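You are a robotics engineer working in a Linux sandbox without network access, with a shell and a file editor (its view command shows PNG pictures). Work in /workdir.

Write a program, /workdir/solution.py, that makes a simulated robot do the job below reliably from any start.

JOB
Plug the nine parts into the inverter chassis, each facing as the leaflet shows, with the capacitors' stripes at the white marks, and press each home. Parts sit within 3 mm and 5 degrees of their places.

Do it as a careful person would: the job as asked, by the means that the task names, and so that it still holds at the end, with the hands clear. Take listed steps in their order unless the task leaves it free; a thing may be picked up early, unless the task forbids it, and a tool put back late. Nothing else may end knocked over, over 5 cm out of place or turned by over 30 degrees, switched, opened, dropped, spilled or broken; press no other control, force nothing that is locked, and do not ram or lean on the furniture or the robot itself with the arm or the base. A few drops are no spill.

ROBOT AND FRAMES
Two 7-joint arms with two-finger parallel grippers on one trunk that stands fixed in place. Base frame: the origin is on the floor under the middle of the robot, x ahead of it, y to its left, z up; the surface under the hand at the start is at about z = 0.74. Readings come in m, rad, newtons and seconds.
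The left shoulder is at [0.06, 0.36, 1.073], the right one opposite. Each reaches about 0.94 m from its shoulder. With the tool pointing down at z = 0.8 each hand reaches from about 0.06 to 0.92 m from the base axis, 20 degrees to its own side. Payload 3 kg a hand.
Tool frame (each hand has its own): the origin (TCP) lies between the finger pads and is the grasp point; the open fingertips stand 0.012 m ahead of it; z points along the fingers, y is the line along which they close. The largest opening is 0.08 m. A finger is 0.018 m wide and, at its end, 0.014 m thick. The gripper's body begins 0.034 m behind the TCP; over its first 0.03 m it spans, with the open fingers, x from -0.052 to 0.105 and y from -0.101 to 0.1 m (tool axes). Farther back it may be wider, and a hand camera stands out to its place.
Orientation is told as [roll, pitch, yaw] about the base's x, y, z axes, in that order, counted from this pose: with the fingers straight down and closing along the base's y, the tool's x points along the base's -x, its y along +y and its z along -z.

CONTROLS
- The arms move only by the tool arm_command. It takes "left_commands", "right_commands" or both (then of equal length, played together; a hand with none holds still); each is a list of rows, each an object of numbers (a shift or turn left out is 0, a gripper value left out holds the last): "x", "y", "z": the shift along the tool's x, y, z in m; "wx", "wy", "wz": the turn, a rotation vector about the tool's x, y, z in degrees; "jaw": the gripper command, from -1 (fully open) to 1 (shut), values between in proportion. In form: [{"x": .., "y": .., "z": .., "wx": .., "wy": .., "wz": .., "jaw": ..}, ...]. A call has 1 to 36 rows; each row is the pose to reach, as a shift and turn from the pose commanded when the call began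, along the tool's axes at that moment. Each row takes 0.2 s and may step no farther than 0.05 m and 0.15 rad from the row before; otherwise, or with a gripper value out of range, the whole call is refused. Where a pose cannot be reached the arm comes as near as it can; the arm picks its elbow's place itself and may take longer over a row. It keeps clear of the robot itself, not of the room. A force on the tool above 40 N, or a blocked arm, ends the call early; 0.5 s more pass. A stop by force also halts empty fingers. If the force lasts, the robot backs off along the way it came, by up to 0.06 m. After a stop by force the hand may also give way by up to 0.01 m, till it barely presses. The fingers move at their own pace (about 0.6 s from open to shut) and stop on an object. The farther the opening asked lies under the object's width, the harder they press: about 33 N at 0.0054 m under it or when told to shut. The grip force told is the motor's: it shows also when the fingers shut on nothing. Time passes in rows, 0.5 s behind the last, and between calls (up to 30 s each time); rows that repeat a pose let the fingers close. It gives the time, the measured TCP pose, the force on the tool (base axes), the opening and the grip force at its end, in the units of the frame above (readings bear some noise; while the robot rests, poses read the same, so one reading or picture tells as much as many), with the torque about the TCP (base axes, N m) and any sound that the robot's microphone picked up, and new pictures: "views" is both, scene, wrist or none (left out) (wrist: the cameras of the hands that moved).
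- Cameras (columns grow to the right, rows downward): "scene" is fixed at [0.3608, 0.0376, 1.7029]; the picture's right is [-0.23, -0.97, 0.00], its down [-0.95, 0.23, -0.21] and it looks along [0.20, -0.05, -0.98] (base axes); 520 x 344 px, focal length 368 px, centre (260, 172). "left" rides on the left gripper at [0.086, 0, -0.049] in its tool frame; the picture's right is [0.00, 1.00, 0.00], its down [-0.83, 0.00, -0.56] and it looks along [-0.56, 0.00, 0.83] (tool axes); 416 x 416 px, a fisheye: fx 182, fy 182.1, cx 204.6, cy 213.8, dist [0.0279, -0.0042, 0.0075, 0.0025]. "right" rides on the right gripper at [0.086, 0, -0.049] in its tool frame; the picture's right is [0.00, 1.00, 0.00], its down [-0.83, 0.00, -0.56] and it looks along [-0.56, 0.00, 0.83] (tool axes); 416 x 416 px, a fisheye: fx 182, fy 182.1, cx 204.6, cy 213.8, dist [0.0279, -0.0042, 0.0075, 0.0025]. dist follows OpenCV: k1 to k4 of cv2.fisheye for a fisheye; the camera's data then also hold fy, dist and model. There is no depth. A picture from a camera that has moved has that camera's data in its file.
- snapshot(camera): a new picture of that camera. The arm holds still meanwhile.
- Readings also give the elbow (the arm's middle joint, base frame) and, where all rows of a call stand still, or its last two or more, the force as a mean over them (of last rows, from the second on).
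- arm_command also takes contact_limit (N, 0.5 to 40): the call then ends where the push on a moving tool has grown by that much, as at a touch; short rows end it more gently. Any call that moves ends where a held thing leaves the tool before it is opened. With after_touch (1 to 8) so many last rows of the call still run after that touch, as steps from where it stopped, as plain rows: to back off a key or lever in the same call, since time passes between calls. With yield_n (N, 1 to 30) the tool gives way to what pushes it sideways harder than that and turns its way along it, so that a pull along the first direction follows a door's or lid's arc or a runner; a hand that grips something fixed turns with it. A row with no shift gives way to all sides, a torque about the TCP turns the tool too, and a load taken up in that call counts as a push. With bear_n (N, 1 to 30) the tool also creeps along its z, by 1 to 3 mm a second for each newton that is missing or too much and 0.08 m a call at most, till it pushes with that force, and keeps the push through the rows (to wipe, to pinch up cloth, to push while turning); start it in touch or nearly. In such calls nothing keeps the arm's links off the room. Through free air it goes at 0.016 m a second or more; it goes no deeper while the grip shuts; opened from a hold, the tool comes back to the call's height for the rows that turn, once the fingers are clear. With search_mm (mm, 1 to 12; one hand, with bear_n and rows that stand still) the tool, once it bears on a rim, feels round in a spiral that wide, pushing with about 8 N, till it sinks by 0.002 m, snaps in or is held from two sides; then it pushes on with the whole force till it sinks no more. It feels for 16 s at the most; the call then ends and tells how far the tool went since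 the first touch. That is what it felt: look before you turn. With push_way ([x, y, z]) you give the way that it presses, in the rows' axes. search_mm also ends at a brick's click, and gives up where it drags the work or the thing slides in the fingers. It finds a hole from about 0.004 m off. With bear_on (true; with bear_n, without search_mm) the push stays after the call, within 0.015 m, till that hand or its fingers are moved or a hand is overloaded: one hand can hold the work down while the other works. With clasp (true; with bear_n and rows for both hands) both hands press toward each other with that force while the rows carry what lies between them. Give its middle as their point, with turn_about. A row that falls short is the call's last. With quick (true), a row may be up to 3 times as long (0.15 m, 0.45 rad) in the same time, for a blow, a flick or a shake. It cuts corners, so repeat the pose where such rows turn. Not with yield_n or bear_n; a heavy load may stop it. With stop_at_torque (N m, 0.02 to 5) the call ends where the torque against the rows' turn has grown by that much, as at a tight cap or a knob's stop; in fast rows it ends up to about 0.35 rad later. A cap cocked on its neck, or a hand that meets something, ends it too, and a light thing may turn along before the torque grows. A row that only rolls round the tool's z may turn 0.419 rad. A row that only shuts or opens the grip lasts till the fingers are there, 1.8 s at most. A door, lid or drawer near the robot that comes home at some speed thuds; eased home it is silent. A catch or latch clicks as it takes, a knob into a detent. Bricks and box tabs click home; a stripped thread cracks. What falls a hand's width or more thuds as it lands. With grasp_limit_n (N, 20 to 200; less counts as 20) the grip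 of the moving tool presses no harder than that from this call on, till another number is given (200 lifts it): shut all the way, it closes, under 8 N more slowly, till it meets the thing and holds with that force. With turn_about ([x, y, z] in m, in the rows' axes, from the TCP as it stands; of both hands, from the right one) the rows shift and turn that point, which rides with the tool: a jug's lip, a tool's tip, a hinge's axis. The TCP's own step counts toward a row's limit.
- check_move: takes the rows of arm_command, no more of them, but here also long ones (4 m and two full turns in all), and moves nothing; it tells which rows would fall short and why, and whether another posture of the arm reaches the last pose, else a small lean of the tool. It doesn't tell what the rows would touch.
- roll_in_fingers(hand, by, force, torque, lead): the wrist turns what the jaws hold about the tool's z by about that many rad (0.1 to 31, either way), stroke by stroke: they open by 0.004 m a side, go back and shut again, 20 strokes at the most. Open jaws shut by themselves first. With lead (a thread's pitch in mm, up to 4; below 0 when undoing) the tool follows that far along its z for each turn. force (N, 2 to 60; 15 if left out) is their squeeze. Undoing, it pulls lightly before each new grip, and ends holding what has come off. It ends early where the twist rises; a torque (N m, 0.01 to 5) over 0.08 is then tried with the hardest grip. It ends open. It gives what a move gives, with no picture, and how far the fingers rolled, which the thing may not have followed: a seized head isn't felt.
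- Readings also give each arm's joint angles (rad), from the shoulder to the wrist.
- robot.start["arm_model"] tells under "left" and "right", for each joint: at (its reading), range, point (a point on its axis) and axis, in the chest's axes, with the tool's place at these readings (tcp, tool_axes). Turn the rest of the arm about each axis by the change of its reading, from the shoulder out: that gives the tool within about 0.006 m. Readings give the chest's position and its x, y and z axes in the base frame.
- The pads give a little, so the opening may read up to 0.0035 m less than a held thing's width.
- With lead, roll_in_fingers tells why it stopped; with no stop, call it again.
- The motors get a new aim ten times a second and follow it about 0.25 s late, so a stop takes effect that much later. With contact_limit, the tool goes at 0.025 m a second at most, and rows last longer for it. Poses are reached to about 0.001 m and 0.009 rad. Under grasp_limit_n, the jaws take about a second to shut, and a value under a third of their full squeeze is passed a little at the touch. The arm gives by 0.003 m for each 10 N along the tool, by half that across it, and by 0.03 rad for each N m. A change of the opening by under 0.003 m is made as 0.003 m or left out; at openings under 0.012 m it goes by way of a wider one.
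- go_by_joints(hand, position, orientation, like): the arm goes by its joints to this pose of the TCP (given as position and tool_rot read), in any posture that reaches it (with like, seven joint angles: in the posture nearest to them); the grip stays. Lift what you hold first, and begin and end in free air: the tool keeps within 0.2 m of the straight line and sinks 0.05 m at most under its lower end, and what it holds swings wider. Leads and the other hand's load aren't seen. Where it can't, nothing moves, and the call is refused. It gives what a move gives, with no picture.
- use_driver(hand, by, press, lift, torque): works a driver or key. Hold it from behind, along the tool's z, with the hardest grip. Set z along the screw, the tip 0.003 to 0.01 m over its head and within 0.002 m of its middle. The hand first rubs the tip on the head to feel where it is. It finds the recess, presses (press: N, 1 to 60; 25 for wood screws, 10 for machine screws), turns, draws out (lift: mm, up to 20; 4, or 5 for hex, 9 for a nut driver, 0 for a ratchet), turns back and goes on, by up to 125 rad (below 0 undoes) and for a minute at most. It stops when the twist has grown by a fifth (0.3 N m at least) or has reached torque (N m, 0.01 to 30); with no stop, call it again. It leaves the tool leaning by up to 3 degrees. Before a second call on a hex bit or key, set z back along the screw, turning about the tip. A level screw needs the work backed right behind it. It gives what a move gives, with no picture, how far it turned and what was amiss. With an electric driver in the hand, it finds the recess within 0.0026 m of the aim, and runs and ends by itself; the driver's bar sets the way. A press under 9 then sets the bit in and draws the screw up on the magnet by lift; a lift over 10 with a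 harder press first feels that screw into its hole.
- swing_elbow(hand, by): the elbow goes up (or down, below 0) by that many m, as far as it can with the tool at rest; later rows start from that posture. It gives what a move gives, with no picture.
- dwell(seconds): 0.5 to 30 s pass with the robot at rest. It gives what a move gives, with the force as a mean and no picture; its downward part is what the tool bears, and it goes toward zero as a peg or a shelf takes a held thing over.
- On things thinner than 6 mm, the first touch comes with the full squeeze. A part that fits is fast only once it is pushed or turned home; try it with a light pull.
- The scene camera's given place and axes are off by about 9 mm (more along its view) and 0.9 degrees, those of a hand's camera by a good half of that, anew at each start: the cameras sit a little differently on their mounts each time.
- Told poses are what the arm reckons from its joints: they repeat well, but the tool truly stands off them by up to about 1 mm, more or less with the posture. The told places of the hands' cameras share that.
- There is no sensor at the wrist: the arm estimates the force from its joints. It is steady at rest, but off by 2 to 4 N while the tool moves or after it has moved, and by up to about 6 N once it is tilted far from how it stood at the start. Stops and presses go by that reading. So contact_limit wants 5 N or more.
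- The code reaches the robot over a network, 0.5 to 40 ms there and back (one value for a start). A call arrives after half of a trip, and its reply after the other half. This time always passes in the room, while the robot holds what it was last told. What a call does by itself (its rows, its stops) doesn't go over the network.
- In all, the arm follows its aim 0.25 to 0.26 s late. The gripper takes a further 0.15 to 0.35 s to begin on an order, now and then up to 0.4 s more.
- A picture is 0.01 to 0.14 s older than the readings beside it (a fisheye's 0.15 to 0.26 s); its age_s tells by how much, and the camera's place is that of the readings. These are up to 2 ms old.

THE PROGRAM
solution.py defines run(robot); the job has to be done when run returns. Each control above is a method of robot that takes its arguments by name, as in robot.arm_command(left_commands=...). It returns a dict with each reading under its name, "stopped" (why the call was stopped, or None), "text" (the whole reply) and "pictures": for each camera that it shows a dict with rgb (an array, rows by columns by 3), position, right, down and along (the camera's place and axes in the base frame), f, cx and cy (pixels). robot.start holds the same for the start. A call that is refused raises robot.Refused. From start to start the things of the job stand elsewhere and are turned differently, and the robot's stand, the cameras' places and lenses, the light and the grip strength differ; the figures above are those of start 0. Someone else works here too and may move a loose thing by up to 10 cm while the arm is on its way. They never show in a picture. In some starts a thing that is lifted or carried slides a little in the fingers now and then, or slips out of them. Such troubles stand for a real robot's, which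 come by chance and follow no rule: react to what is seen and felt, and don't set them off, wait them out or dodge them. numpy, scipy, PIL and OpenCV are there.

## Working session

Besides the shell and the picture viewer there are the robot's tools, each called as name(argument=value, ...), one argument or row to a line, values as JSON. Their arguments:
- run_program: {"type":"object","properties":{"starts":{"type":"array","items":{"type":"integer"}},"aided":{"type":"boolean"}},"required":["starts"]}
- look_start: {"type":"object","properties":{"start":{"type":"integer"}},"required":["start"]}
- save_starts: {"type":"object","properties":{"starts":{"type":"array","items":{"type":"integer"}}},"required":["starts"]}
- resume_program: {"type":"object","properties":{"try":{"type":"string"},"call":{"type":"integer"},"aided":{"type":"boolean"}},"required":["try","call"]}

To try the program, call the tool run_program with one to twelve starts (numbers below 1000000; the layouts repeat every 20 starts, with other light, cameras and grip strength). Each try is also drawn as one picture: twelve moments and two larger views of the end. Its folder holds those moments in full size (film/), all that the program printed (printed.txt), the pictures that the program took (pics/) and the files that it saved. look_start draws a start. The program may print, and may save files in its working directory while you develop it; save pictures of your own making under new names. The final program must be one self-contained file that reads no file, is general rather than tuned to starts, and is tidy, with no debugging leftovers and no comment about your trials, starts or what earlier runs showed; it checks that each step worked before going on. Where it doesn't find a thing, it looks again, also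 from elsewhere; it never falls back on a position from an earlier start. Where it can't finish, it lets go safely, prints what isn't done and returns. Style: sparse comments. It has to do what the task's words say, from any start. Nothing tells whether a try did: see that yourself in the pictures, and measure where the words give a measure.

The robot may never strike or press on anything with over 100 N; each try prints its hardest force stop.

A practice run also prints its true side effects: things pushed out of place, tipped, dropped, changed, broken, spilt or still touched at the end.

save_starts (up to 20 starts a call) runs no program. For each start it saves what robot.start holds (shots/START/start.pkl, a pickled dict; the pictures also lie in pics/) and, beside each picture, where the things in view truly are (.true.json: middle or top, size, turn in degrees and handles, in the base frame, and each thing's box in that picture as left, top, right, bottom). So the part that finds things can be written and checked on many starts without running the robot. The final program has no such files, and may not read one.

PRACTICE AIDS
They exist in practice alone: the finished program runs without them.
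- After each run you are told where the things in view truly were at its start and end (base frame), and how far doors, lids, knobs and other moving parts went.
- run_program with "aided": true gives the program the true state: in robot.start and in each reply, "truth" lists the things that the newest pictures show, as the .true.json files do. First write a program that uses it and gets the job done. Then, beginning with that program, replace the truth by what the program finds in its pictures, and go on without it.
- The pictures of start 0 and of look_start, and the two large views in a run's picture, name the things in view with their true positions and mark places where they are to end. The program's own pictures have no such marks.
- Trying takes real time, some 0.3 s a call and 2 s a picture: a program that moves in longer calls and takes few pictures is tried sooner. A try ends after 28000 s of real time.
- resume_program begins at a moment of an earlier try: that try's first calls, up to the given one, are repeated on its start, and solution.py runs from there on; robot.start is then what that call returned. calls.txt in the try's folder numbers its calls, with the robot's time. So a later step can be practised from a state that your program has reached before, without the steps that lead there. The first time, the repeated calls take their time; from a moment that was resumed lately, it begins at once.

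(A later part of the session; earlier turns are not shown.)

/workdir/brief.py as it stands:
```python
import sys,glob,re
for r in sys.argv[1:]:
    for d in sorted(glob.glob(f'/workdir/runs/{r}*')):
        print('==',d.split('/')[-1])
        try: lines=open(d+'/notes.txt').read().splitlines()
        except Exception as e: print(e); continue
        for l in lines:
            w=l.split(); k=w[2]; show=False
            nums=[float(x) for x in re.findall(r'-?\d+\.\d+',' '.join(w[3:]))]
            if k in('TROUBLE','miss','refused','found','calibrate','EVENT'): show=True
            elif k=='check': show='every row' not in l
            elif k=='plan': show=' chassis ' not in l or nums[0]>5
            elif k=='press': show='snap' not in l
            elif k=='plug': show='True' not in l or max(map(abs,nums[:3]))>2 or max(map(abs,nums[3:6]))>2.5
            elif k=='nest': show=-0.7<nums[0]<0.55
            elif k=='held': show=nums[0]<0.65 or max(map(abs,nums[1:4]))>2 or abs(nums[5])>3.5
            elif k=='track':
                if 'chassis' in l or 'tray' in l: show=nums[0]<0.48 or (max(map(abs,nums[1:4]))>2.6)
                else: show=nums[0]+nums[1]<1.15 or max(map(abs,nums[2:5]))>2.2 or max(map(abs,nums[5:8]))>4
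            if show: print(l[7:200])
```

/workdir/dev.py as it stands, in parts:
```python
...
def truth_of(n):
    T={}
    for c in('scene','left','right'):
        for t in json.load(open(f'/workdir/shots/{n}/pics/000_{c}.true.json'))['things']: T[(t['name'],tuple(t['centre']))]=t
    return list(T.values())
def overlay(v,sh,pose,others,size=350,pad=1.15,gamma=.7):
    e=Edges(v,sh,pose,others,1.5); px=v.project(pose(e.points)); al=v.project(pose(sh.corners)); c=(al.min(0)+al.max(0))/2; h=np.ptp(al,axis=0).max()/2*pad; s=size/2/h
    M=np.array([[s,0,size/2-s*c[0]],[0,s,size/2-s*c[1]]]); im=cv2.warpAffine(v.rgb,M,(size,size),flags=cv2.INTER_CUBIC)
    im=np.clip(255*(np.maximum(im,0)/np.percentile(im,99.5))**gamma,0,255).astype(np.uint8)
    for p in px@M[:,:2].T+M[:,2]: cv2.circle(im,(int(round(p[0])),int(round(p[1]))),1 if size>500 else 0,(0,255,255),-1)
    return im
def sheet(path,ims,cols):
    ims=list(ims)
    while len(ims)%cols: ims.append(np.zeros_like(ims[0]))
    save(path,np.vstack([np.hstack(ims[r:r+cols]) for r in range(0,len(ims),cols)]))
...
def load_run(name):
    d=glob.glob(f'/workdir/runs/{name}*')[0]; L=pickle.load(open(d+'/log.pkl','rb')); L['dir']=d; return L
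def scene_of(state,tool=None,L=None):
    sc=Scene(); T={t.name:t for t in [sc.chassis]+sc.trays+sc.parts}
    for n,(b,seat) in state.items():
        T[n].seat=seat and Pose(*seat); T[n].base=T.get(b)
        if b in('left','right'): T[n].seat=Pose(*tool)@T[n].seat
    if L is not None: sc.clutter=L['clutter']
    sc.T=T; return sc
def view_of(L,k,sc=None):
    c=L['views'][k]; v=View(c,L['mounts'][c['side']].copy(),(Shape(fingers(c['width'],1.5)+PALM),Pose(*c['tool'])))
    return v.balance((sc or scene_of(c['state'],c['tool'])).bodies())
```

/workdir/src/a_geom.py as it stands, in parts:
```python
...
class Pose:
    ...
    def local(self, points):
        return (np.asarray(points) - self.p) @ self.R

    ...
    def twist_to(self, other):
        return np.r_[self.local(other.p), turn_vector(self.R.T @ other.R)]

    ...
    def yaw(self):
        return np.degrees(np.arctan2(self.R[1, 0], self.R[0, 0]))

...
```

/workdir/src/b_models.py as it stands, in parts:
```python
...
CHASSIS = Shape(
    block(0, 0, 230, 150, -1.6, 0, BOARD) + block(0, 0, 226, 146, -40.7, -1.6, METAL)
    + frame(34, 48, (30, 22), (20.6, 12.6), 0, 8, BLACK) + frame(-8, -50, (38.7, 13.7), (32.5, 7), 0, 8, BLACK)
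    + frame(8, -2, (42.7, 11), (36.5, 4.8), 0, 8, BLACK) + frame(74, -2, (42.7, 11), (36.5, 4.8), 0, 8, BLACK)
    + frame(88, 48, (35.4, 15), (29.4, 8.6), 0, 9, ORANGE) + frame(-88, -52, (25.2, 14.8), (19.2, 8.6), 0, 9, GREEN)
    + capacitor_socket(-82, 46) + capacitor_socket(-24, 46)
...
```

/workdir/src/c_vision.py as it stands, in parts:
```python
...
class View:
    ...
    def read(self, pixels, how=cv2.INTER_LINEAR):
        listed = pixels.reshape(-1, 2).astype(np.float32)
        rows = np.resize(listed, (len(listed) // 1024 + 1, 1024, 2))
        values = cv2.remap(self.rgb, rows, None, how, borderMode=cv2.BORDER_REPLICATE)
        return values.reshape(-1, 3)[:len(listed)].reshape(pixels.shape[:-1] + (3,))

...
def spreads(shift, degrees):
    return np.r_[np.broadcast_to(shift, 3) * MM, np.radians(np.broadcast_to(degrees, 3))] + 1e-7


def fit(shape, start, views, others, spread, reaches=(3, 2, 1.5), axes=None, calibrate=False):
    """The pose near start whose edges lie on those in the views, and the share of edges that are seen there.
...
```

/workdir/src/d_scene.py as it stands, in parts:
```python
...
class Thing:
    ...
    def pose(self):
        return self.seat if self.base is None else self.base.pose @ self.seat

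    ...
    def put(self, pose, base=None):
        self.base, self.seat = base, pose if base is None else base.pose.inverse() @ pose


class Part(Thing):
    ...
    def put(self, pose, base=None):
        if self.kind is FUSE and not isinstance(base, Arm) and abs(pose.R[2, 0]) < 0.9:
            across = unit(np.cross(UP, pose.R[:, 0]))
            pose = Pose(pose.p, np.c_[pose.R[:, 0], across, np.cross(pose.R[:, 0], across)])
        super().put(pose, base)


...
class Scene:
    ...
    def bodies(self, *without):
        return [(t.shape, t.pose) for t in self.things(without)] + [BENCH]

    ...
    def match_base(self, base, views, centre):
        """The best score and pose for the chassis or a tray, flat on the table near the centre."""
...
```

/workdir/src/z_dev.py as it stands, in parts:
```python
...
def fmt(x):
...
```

run_program(
  starts=[21,23,24,31],
)

```text
start 21: the program ran to its end; ended at 686 s after 321 calls; force stops 0; side effects: none; picture: runs/011_start21/film.png
truly, at the start (base frame, m): inverter chassis middle [0.615, 0.153, 0.768], turned 23.0 degrees; link capacitor middle [0.69, 0.418, 0.772], turned -90.0 degrees; link capacitor middle [0.69, 0.342, 0.772], turned -90.0 degrees; green terminal block middle [0.497, 0.314, 0.751], turned 37.0 degrees; cartridge fuse middle [0.594, 0.35, 0.76], turned -90.0 degrees; yellow relay middle [0.682, -0.043, 0.767], turned -92.0 degrees; orange terminal block middle [0.68, -0.123, 0.761], turned -92.0 degrees; driver card middle [0.622, -0.041, 0.77], turned -92.0 degrees; driver card middle [0.619, -0.121, 0.77], turned -92.0 degrees; control module middle [0.557, -0.031, 0.756], turned -124.0 degrees; capacitor tray middle [0.64, 0.38, 0.749], turned -90.0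 degrees; module tray middle [0.621, -0.081, 0.747], turned -92.0 degrees; green banana plug middle [0.822, 0.396, 0.751], turned -90.0 degrees; green banana plug middle [0.822, 0.436, 0.751], turned -90.0 degrees; yellow banana plug middle [0.822, -0.116, 0.751], turned -90.0 degrees; yellow banana plug middle [0.822, -0.156, 0.751], turned -90.0 degrees
truly, at the end (base frame, m): inverter chassis middle [0.614, 0.154, 0.768], turned 23.0 degrees; link capacitor middle [0.575, 0.187, 0.806], turned 22.0 degrees; link capacitor middle [0.521, 0.164, 0.806], turned 24.0 degrees; green terminal block middle [0.554, 0.072, 0.795], turned 23.0 degrees; cartridge fuse middle [0.55, 0.12, 0.792], turned 23.0 degrees; yellow relay middle [0.627, 0.211, 0.802], turned 22.0 degrees; orange terminal block middle [0.677, 0.232, 0.795], turned 23.0 degrees; driver card middle [0.623, 0.154, 0.805], turned 23.0 degrees; driver card middle [0.684, 0.18, 0.805], turned 23.0 degrees; control module middle [0.626, 0.104, 0.793], turned 22.0 degrees; capacitor tray middle [0.639, 0.38, 0.749], turned -90.0 degrees
orange terminal block: the chassis has moved
control module: the left arm stopped in row 4 (left hand): the force on the tool changed by as much as was asked; the commanded pose now lies on the row's line, as far along as the tool got
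control module: the chassis has moved
first driver card: the chassis has moved
second driver card: it isn't in sight
second driver card: it isn't in sight
first capacitor: the chassis has moved
home: [np.True_, np.True_, np.True_, np.True_, np.True_, np.True_, np.True_, np.True_, np.True_]

start 23: the program crashed; ended at 337 s after 150 calls; force stops 0; side effects: none; picture: runs/011_start23/film.png
truly, at the start (base frame, m): inverter chassis middle [0.557, -0.04, 0.768], turned 7.0 degrees; link capacitor middle [0.694, 0.263, 0.772], turned -93.0 degrees; link capacitor middle [0.69, 0.187, 0.772], turned -93.0 degrees; green terminal block middle [0.565, 0.24, 0.753], turned 137.0 degrees; cartridge fuse middle [0.594, 0.2, 0.76], turned -93.0 degrees; yellow relay middle [0.7, -0.21, 0.767], turned -90.0 degrees; orange terminal block middle [0.7, -0.29, 0.761], turned -90.0 degrees; driver card middle [0.639, -0.21, 0.77], turned -90.0 degrees; driver card middle [0.639, -0.29, 0.77], turned -90.0 degrees; control module middle [0.512, -0.235, 0.751], turned 96.0 degrees; capacitor tray middle [0.642, 0.228, 0.749], turned -93.0 degrees; module tray middle [0.64, -0.25, 0.747], turned -90.0 degrees; green banana plug middle [0.822, 0.246, 0.751], turned -90.0 degrees; green banana plug middle [0.822, 0.286, 0.751], turned -90.0 degrees; black banana plug middle [0.822, 0.322, 0.751], turned -90.0 degrees; yellow banana plug middle [0.822, -0.266, 0.751], turned -90.0 degrees
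truly, at the end (base frame, m): inverter chassis middle [0.557, -0.04, 0.768], turned 7.0 degrees; link capacitor middle [0.694, 0.263, 0.772], turned -93.0 degrees; link capacitor middle [0.69, 0.187, 0.772], turned -93.0 degrees; green terminal block middle [0.565, 0.24, 0.753], turned 137.0 degrees; cartridge fuse middle [0.486, -0.055, 0.792], turned 7.0 degrees; yellow relay middle [0.7, -0.21, 0.767], turned -90.0 degrees; orange terminal block middle [0.7, -0.29, 0.761], turned -90.0 degrees; driver card middle [0.639, -0.21, 0.77], turned -90.0 degrees; driver card middle [0.639, -0.29, 0.77], turned -90.0 degrees; control module middle [0.512, -0.235, 0.751], turned 96.0 degrees
green terminal block: no way to take it and bring it on
green terminal block: no way to take it and bring it on
green terminal block: no way to take it and bring it on
green terminal block: no way to take it and bring it on
green terminal block: no way to take it and bring it on
Traceback (most recent call last):
  File "solution.py", line 1369, in install
    self.deliver(part, self.choose(part) if part.base in self.arms else self.fetch(part))
                                                                        ~~~~~~~~~~^^^^^^
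  File "solution.py", line 1283, in fetch
    plan, before = self.choose(part), part.pose
                   ~~~~~~~~~~~^^^^^^
  File "solution.py", line 1277, in choose
    raise Trouble("no way to take it and bring it on")
<run_path>.Trouble: no way to take it and bring it on

During handling of the above exception, another exception occurred:

Traceback (most recent call last):
  File "solution.py", line 1381, in run
    job.install(part)
    ~~~~~~~~~~~^^^^^^
  File "solution.py", line 1373, in install
    self.regroup(part)
    ~~~~~~~~~~~~^^^^^^
  File "solution.py", line 1360, in regroup
    self.review(place if place is not None else part.pose.p if part.known else scene.chassis.pose.p)
    ~~~~~~~~~~~^^^^^^^^^^^^^^^^^^^^^^^^^^^^^^^^^^^^^^^^^^^^^^^^^^^^^^^^^^^^^^^^^^^^^^^^^^^^^^^^^^^^^
  File "solution.py", line 1261, in review
    self.examine(part, views)
    ~~~~~~~~~~~~^^^^^^^^^^^^^
  File "solution.py", line 1236, in examine
    close = self.circle_over(self.nearest_arm(part.centre), part.centre + 0.055 * UP)
  File "solution.py", line 1177, in circle_over
    self.travel(arm, arm.facing(arm.shoulder + offset, roll), None if self.scene.load(arm) else WIDE_OPEN)
    ~~~~~~~~~~~^^^^^^^^^^^^^^^^^^^^^^^^^^^^^^^^^^^^^^^^^^^^^^^^^^^^^^^^^^^^^^^^^^^^^^^^^^^^^^^^^^^^^^^^^^^
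  File "solution.py", line 1164, in travel
    arm.move(self.crossing(arm, arm.pose, self.above(arm, goal, room, relief), room, relief), opening, 6 * MM)
    ~~~~~~~~^^^^^^^^^^^^^^^^^^^^^^^^^^^^^^^^^^^^^^^^^^^^^^^^^^^^^^^^^^^^^^^^^^^^^^^^^^^^^^^^^^^^^^^^^^^^^^^^^^
  File "solution.py", line 967, in move
    raise Trouble(f"the {self.side} arm doesn't reach its aim")
<run_path>.Trouble: the left arm doesn't reach its aim

start 24: the program ran to its end; ended at 498 s after 226 calls; force stops 0; side effects: none; picture: runs/011_start24/film.png
truly, at the start (base frame, m): inverter chassis middle [0.53, 0.144, 0.768], turned 13.0 degrees; link capacitor middle [0.637, 0.43, 0.772], turned -82.0 degrees; link capacitor middle [0.648, 0.355, 0.772], turned -82.0 degrees; green terminal block middle [0.582, 0.433, 0.759], turned 173.0 degrees; cartridge fuse middle [0.551, 0.35, 0.76], turned -82.0 degrees; yellow relay middle [0.642, -0.063, 0.767], turned -91.0 degrees; orange terminal block middle [0.64, -0.143, 0.761], turned -91.0 degrees; driver card middle [0.582, -0.062, 0.77], turned -91.0 degrees; driver card middle [0.58, -0.142, 0.77], turned -91.0 degrees; control module middle [0.521, -0.1, 0.759], turned -91.0 degrees; module tray middle [0.581, -0.102, 0.747], turned -91.0 degrees; capacitor tray middle [0.593, 0.386, 0.749], turned -82.0 degrees; yellow banana plug middle [0.772, -0.116, 0.751], turned -90.0 degrees; yellow banana plug middle [0.772, -0.156, 0.751], turned -90.0 degrees; blue banana plug middle [0.772, -0.192, 0.751], turned -90.0 degrees; blue banana plug middle [0.772, -0.232, 0.751], turned -90.0 degrees
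truly, at the end (base frame, m): inverter chassis middle [0.528, 0.145, 0.768], turned 13.0 degrees; link capacitor middle [0.495, 0.184, 0.806], turned 14.0 degrees; link capacitor middle [0.438, 0.171, 0.806], turned 13.0 degrees; green terminal block middle [0.454, 0.074, 0.795], turned 13.0 degrees; cartridge fuse middle [0.46, 0.123, 0.792], turned 13.0 degrees; yellow relay middle [0.551, 0.198, 0.802], turned 13.0 degrees; orange terminal block middle [0.604, 0.211, 0.795], turned 14.0 degrees; driver card middle [0.537, 0.144, 0.805], turned 13.0 degrees; driver card middle [0.601, 0.158, 0.805], turned 13.0 degrees; control module middle [0.532, 0.094, 0.793], turned 13.0 degrees; capacitor tray middle [0.593, 0.386, 0.749], turned -82.0 degrees
first driver card: it isn't where it was
first driver card: it isn't where it was
first driver card: it isn't where it was
first driver card: it isn't where it was
first driver card: it isn't where it was
home: [np.True_, np.True_, np.True_, np.True_, np.True_, np.True_, np.True_, np.True_, np.True_]

start 31: the program ran to its end; ended at 476 s after 210 calls; force stops 0; side effects: none; picture: runs/011_start31/film.png
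truly, at the start (base frame, m): inverter chassis middle [0.647, 0.109, 0.768], turned 169.0 degrees; link capacitor middle [0.74, 0.418, 0.772], turned -90.0 degrees; link capacitor middle [0.74, 0.342, 0.772], turned -90.0 degrees; green terminal block middle [0.711, 0.507, 0.754], turned -78.0 degrees; cartridge fuse middle [0.644, 0.35, 0.76], turned -90.0 degrees; yellow relay middle [0.75, -0.06, 0.767], turned -90.0 degrees; orange terminal block middle [0.75, -0.14, 0.761], turned -90.0 degrees; driver card middle [0.689, -0.06, 0.77], turned -90.0 degrees; driver card middle [0.689, -0.14, 0.77], turned -90.0 degrees; control module middle [0.606, -0.165, 0.758], turned -75.0 degrees; module tray middle [0.69, -0.1, 0.747], turned -90.0 degrees; capacitor tray middle [0.69, 0.38, 0.749], turned -90.0 degrees; blue banana plug middle [0.872, -0.232, 0.751], turned -90.0 degrees; blue banana plug middle [0.872, -0.192, 0.751], turned -90.0 degrees; white banana plug middle [0.872, -0.268, 0.751], turned -90.0 degrees; yellow banana plug middle [0.872, -0.156, 0.751], turned -90.0 degrees
truly, at the end (base frame, m): inverter chassis middle [0.647, 0.109, 0.768], turned 170.0 degrees; link capacitor middle [0.662, 0.059, 0.806], turned 170.0 degrees; link capacitor middle [0.719, 0.049, 0.806], turned 165.0 degrees; green terminal block middle [0.743, 0.144, 0.795], turned 170.0 degrees; cartridge fuse middle [0.719, 0.102, 0.792], turned 170.0 degrees; yellow relay middle [0.605, 0.068, 0.802], turned 170.0 degrees; orange terminal block middle [0.552, 0.078, 0.795], turned 170.0 degrees; driver card middle [0.64, 0.113, 0.805], turned 170.0 degrees; driver card middle [0.575, 0.125, 0.805], turned 169.0 degrees; control module middle [0.664, 0.157, 0.793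], turned 169.0 degrees; capacitor tray middle [0.69, 0.38, 0.749], turned -90.0 degrees
first capacitor: it didn't go in
first capacitor: it didn't go in
first capacitor: it didn't go in
home: [np.True_, np.True_, np.True_, np.True_, np.True_, np.True_, np.True_, np.True_, np.True_]
```

```bash
cd /workdir && python3 brief.py 011_start21 011_start24 011_start31
```

```text
== 011_start21
v6 calibrate left 0.56 [5.0 0.9 12.8 | 0.21 -0.87 0.58] [0.6146, 0.152, 0.7797] 21.20
v11 calibrate right 0.76 [3.4 3.7 -6.2 | 0.00 0.55 0.07] [0.6159, 0.152, 0.7798] 22.34
v17 track module tray 0.73 [-2.9 0.5 -0.5 | -0.06 -0.16 -0.07]
v20 found green terminal block [0.497, 0.3145, 0.7507] 63.34 89.67
v23 found control module [0.5576, -0.0315, 0.7565] -124.51 42.69
v25 held fuse 0.86 1729 [-2.4 0.5 2.5 | 0.01 -0.36 0.23] 0.42 3778 [-6.6 0.1 -7.2 | -0.04 -46.61 0.10] 0.26 1592 [9.7 0.3 -1.9 | 0.02 39.15 0.07]
v26 miss [-0.2 0.7 -0.8 | 0.29 -0.10 0.21]
v27 plan green terminal block right 15.41 [0.0098, -0.0, 0.0304] 53.67 35.91 16.00 chassis [0.551, 0.0712, 0.7812] 0.10
v29 held green terminal block 0.64 1796 [0.4 0.7 0.5 | 0.16 0.14 -0.03] 0.59 1833 [2.1 0.8 -1.2 | 0.14 0.51 -0.00] 0.37 1814 [-5.8 0.7 -2.3 | 0.03 44.21 -0.05]
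v32 track chassis 0.37 [-1.6 0.9 -0.5 | 0.30 0.23 -0.83]
v32 TROUBLE orange terminal block the chassis has moved
v37 plan control module left 12.81 [0.0, 0.0062, 0.021] 5.53 48.00 56.00 None [0.398, 0.03, 0.74] 0.00
v39 held control module 0.84 14706 [2.3 0.1 -1.8 | 0.69 -4.88 0.51] 0.64 14894 [1.7 0.2 -3.1 | 0.22 2.48 0.20] 0.49 11242 [8.4 0.0 1.5 | 0.56 -42.54 -0.22]
v39 plan control module left 12.96 [0.0001, 0.0066, 0.0184] 48.01 9.41 55.00 None [0.3938, 0.0267, 0.7423] 43.49
v40 TROUBLE control module the left arm stopped in row 4 (left hand): the force on the tool changed by as much as was asked; the commanded pose now lies on the row's line, as far along as the t
v43 plan control module left 12.97 [-0.0001, 0.007, 0.0181] 0.00 9.72 55.00 None [0.3938, 0.0267, 0.7423] 43.49
v44 plan control module left 11.27 [-0.0003, 0.0074, 0.0206] 9.63 52.51 55.00 None [0.398, 0.034, 0.74] 0.00
v45 miss [-1.3 -0.8 0.7 | 0.05 -0.07 0.05]
v45 miss [-1.0 -0.7 0.9 | 0.16 -0.07 0.05]
v45 miss [-0.3 -0.7 1.0 | 0.06 0.16 -0.25]
v48 track chassis 0.34 [0.5 -0.2 -2.2 | -0.30 0.01 0.50]
v48 TROUBLE control module the chassis has moved
v51 track module tray 0.58 [2.7 -3.1 -0.3 | 0.03 -0.16 -0.52]
v52 track chassis 0.44 [1.1 -0.6 -0.6 | -0.52 0.00 -0.15]
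v55 track first driver card 0.58 0.46 [-0.4 0.1 0.3 | 0.06 -0.01 0.59]
v56 track chassis 0.39 [-0.7 1.0 0.0 | 0.01 0.04 -0.05]
v56 TROUBLE first driver card the chassis has moved
v60 plug first driver card True [0.1 -0.2 2.3 | 0.40 -1.03 0.31]
v61 TROUBLE second driver card it isn't in sight
v67 track second driver card 0.08 1.00 [-0.3 -0.6 -0.0 | -0.63 0.34 -0.19]
v70 track second driver card 0.20 0.93 [0.4 -0.1 0.0 | -0.17 0.44 1.17]
v73 track second driver card 0.00 0.00 [0.0 0.0 0.0 | 0.00 0.00 0.00]
v76 track second driver card 0.26 0.88 [-0.2 -0.2 0.2 | -0.55 1.21 0.06]
v76 TROUBLE second driver card it isn't in sight
v79 track chassis 0.52 [0.9 2.7 -1.6 | 0.10 -0.03 0.36]
v82 track second driver card 0.20 0.83 [0.9 -0.6 -0.4 | -0.41 -1.33 0.27]
v85 found second driver card [0.6191, -0.1211, 0.7707] -92.07 0.08
v86 track second driver card 0.69 0.85 [-2.5 -0.7 0.4 | -0.10 0.26 -1.41]
v88 plug second driver card True [-0.4 -0.7 2.5 | 0.03 -1.69 0.68]
v94 track chassis 0.33 [-1.5 -2.0 0.9 | -0.09 -0.01 -0.30]
v94 TROUBLE first capacitor the chassis has moved
v97 track chassis 0.51 [0.2 -3.4 -0.2 | -0.05 -0.28 -0.52]
v102 track second capacitor 0.84 0.99 [2.5 0.7 -0.5 | 0.83 -0.96 0.20]
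v103 track second capacitor 0.88 0.99 [-2.6 -1.3 0.7 | -0.04 0.53 0.54]
== 011_start24
v6 calibrate left 0.73 [2.2 1.4 -9.7 | -0.37 0.36 0.19] [0.5306, 0.1441, 0.7805] 13.06
v11 calibrate right 0.67 [0.1 0.9 -6.9 | -0.01 0.06 0.03] [0.5297, 0.1443, 0.7806] 12.97
v20 found green terminal block [0.5822, 0.433, 0.7592] 171.80 1.34
v22 held fuse 0.95 1116 [-2.2 0.5 0.8 | 0.01 0.04 0.24] 0.45 1250 [-8.5 0.4 0.3 | 0.02 9.27 0.26] 0.20 850 [1.6 0.1 -2.6 | 0.00 35.77 0.03]
v33 track first driver card 0.57 0.30 [-0.8 -0.3 0.0 | -0.14 0.11 0.06]
v33 TROUBLE first driver card it isn't where it was
v37 track first driver card 0.58 0.24 [-0.8 0.2 0.0 | 0.04 0.40 1.70]
v37 TROUBLE first driver card it isn't where it was
v41 track first driver card 0.53 0.31 [-0.6 -0.0 -0.0 | -0.30 0.21 0.68]
v41 TROUBLE first driver card it isn't where it was
v45 track first driver card 0.54 0.16 [-0.7 -0.3 -0.0 | 0.00 0.27 1.20]
v45 TROUBLE first driver card it isn't where it was
v49 track first driver card 0.60 0.20 [-0.3 -0.5 -0.2 | -0.22 0.23 1.39]
v49 TROUBLE first driver card it isn't where it was
v53 track first driver card 0.62 0.47 [-0.8 -0.2 0.0 | -0.12 0.16 0.58]
v54 plug first driver card True [-1.0 -0.2 2.3 | 0.01 -0.41 0.65]
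v56 track second driver card 0.71 0.30 [0.1 -0.1 0.1 | -0.17 0.03 0.42]
== 011_start31
v6 calibrate left 0.66 [4.2 -3.8 -5.5 | 0.10 -0.38 -0.14] [0.6471, 0.1076, 0.7805] 169.44
v11 calibrate right 0.68 [6.8 5.7 -3.7 | 0.31 -0.51 -0.19] [0.6475, 0.1081, 0.7805] 169.64
v20 found green terminal block [0.7121, 0.5058, 0.7545] -77.91 0.89
v23 found control module [0.6062, -0.1649, 0.7581] -74.50 18.77
v29 track green terminal block 0.68 0.33 [1.0 0.1 -0.3 | -0.10 0.37 -0.07]
v34 held control module 0.63 3175 [-0.5 -0.3 -0.4 | -0.51 -0.23 0.30] 0.17 3190 [0.8 0.2 -3.5 | 0.02 -39.61 0.05] 0.25 1303 [-9.1 -0.0 4.1 | 0.12 32.32 0.02]
v37 held first driver card 0.63 2115 [1.2 -0.1 -1.9 | -0.40 -2.29 0.20] 0.32 1774 [-6.4 -0.4 6.3 | -0.09 -20.29 -0.10] 0.54 1657 [-5.2 -0.4 8.0 | -0.14 8.25 -0.21]
v38 held first driver card 0.64 1794 [-0.6 0.2 0.4 | -0.06 0.98 -0.21] 0.32 1025 [5.7 0.7 -0.8 | 0.23 -45.35 0.07] 0.51 1727 [0.4 0.4 -0.9 | 0.09 -0.95 -0.11]
v38 miss [-0.1 -0.5 1.0 | 0.08 0.10 -0.30]
v38 plug first driver card True [0.5 -1.1 2.5 | -0.14 0.73 -0.05]
v41 held second driver card 0.62 1121 [1.5 0.3 -1.8 | -0.02 -1.30 -0.24] 0.36 884 [-1.2 -0.1 8.3 | 0.10 -26.76 -0.17] 0.42 1135 [-2.4 -0.5 3.1 | -0.39 2.29 -0.05]
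v42 held second driver card 0.54 1172 [0.1 0.1 -0.5 | -0.17 -0.38 -0.18] 0.28 932 [-3.5 -0.1 5.6 | 0.11 -25.97 -0.34] 0.26 930 [-1.7 -0.1 9.0 | -0.01 -1.50 -0.12]
v42 plug second driver card True [0.7 -0.7 2.7 | -0.14 0.57 -0.01]
v47 track first capacitor 0.75 0.88 [0.5 0.3 0.2 | 0.09 -0.29 6.34]
v48 press 27 350.60 None [0.1, -2.0, 1.6] stopped in row 6 (left hand): it sank and bears again, or is held from two sides; the commanded pose is now the measured one
v48 plug first capacitor False [-0.3 0.1 5.3 | -0.46 -0.10 0.34]
v48 TROUBLE first capacitor it didn't go in
v52 press 27 381.70 None [-0.5, -2.4, 1.8] stopped in row 6 (left hand): it sank and bears again, or is held from two sides; the commanded pose is now the measured one
v52 plug first capacitor False [-0.3 0.2 4.6 | 1.80 -1.89 0.30]
v52 TROUBLE first capacitor it didn't go in
v56 press 27 412.80 None [0.7, -1.0, 1.5] stopped in row 6 (left hand): it sank and bears again, or is held from two sides; the commanded pose is now the measured one
v56 plug first capacitor False [-0.9 0.5 4.6 | 1.76 -1.69 0.40]
v56 TROUBLE first capacitor it didn't go in
```

```bash
cd /workdir && python3 brief.py 011_start23 | head -40
```

```text
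== 011_start23
v6 calibrate left 0.70 [3.3 1.6 -4.0 | 0.01 0.60 0.04] [0.5564, -0.0402, 0.7806] 6.78
v11 calibrate right 0.74 [-5.5 -0.6 -2.8 | 0.00 -0.00 0.37] [0.5569, -0.0403, 0.7807] 6.78
v20 found green terminal block [0.565, 0.2406, 0.7535] 136.41 87.83
v23 found control module [0.5119, -0.2351, 0.751] 94.21 43.41
v26 TROUBLE green terminal block no way to take it and bring it on
v29 TROUBLE green terminal block no way to take it and bring it on
v32 TROUBLE green terminal block no way to take it and bring it on
v38 track first driver card 0.13 0.95 [0.1 0.2 0.1 | 0.20 -1.12 -0.49]
v41 track first driver card 0.20 0.85 [-0.5 0.4 -0.1 | 1.16 0.44 -0.91]
v44 track first driver card 0.12 0.66 [-0.3 -0.6 -0.7 | -2.10 -1.10 -0.64]
v47 track first driver card 0.15 0.76 [0.3 0.7 -0.4 | 2.40 1.08 -3.04]
v47 TROUBLE green terminal block no way to take it and bring it on
v53 track first driver card 0.13 0.97 [0.6 1.4 0.4 | 2.36 -0.41 -1.43]
v56 track first driver card 0.15 0.99 [-0.0 -0.4 -0.1 | -0.56 -0.55 0.36]
v59 track first driver card 0.08 0.73 [-0.1 -0.1 -0.0 | -0.23 -0.05 -0.21]
v62 track first driver card 0.09 0.97 [0.4 0.1 0.2 | -0.39 0.39 -0.16]
v62 TROUBLE green terminal block no way to take it and bring it on
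v65 miss [287.0 27.3 31.4 | 0.00 0.00 61.39]
v65 miss [283.9 23.9 32.4 | 0.24 -0.42 60.59]
v65 miss [281.4 20.6 32.4 | 0.24 -0.42 59.73]
```

```bash
cd /workdir
cat > t3.py <<'E'
exec(open('/workdir/dev.py').read())
L=load_run('011_start23'); ims=[]
sc=scene_of(L['views'][24]['state'],L['views'][24]['tool'],L)
for k in(12,13,14,18,19,20):
    v=view_of(L,k,sc); p=sc.T['green terminal block']
    ims.append(overlay(v,p.shape,p.pose,sc.bodies(p),size=420,pad=4))
sheet('v/a.png',ims,3)
p=sc.T['green terminal block']; print(p.holder.pose.local(p.centre)*1000, p.holder.pose.R.T@p.pose.R)
for n in (0,13):
    for t in truth_of(n): print(t['name'],t['centre'],t.get('size'))
E
python3 t3.py | head -24
```

```text
[ -8.38961879 -77.38827629  12.62820202] [[-0.64887119  0.02378679  0.76052637]
 [-0.76088983 -0.02499267 -0.6483996 ]
 [ 0.00358423 -0.9994046   0.03431615]]
inverter chassis [0.563, 0.045, 0.768] [0.23, 0.15, 0.056]
link capacitor [0.64, 0.318, 0.772] [0.035, 0.035, 0.05]
link capacitor [0.64, 0.242, 0.772] [0.035, 0.035, 0.05]
green terminal block [0.503, 0.331, 0.759] [0.022, 0.016, 0.028]
cartridge fuse [0.544, 0.25, 0.76] [0.051, 0.014, 0.014]
yellow relay [0.654, -0.167, 0.767] [0.029, 0.022, 0.041]
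orange terminal block [0.648, -0.247, 0.761] [0.033, 0.016, 0.028]
driver card [0.593, -0.162, 0.77] [0.044, 0.011, 0.047]
driver card [0.587, -0.242, 0.77] [0.044, 0.011, 0.047]
control module [0.536, -0.245, 0.757] [0.056, 0.032, 0.025]
module tray [0.591, -0.202, 0.747] [0.18, 0.2, 0.015]
capacitor tray [0.59, 0.28, 0.749] [0.18, 0.2, 0.018]
yellow banana plug [0.772, -0.256, 0.751] [0.013, 0.013, 0.056]
yellow banana plug [0.772, -0.216, 0.751] [0.013, 0.013, 0.056]
blue banana plug [0.772, -0.292, 0.751] [0.013, 0.013, 0.056]
blue banana plug [0.772, -0.332, 0.751] [0.013, 0.013, 0.056]
inverter chassis [0.599, 0.025, 0.768] [0.23, 0.15, 0.056]
link capacitor [0.64, 0.318, 0.772] [0.035, 0.035, 0.05]
link capacitor [0.64, 0.242, 0.772] [0.035, 0.035, 0.05]
green terminal block [0.593, 0.407, 0.754] [0.022, 0.016, 0.028]
cartridge fuse [0.544, 0.25, 0.76] [0.051, 0.014, 0.014]<string>:12: RuntimeWarning: invalid value encountered in divide
<string>:12: RuntimeWarning: invalid value encountered in cast
```

View /workdir/v/a.png

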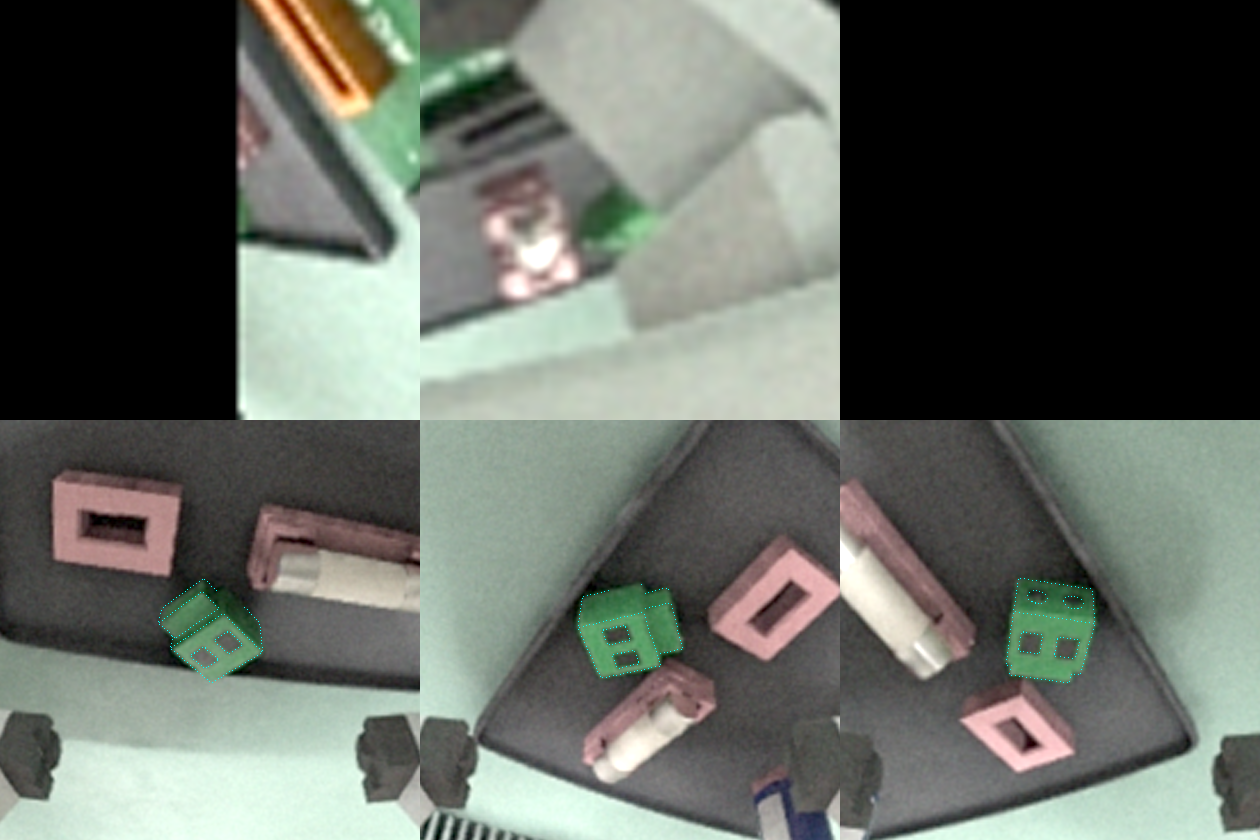

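```bash
cd /workdir && cat > t4.py <<'E'
exec(open('/workdir/dev.py').read())
L=load_run('011_start21')
sc=scene_of(L['views'][2]['state'],L['views'][2]['tool'])
print(sc.chassis.pose.p,sc.chassis.pose.yaw)
L['mounts']['left'][:]=0
mount=np.zeros(6); views=[view_of(L,k,sc) for k in range(2,7)]
for v in views: v.mount=mount
ch=sc.chassis
ch.put(sc.match_base(ch,views[1:4:2],ch.pose.p)[1]); print(ch.pose.p,ch.pose.yaw)
bodies=sc.bodies(ch); ims=[]
for v in views:
    seen,s=fit(CHASSIS,ch.pose,[v],bodies,spreads(8,1),(10,7,5,3,2))
    print(s,fmt(ch.pose.twist_to(seen)))
    ims.append(overlay(v,CHASSIS,seen,bodies,size=560,pad=1.0))
sheet('v/a.png',ims,3)
E
python3 t4.py
```

```text
[0.61411483 0.13684496 0.78069998] 21.428913745486774
[0.612868   0.15206117 0.7807    ] 21.386086584960232
0.7372903049083033 [-1.7 -8.6 11.0 | 0.21 0.20 0.82]
0.7633416882338118 [-5.8 4.5 11.0 | 0.18 -0.53 0.86]
0.3576764991308151 [2.7 3.5 3.4 | -0.33 2.77 -1.70]
0.4330988149176604 [8.2 -2.7 8.3 | 0.57 0.57 1.06]
0.32549389033913356 [2.0 1.1 5.3 | -2.17 3.61 -0.81]
```

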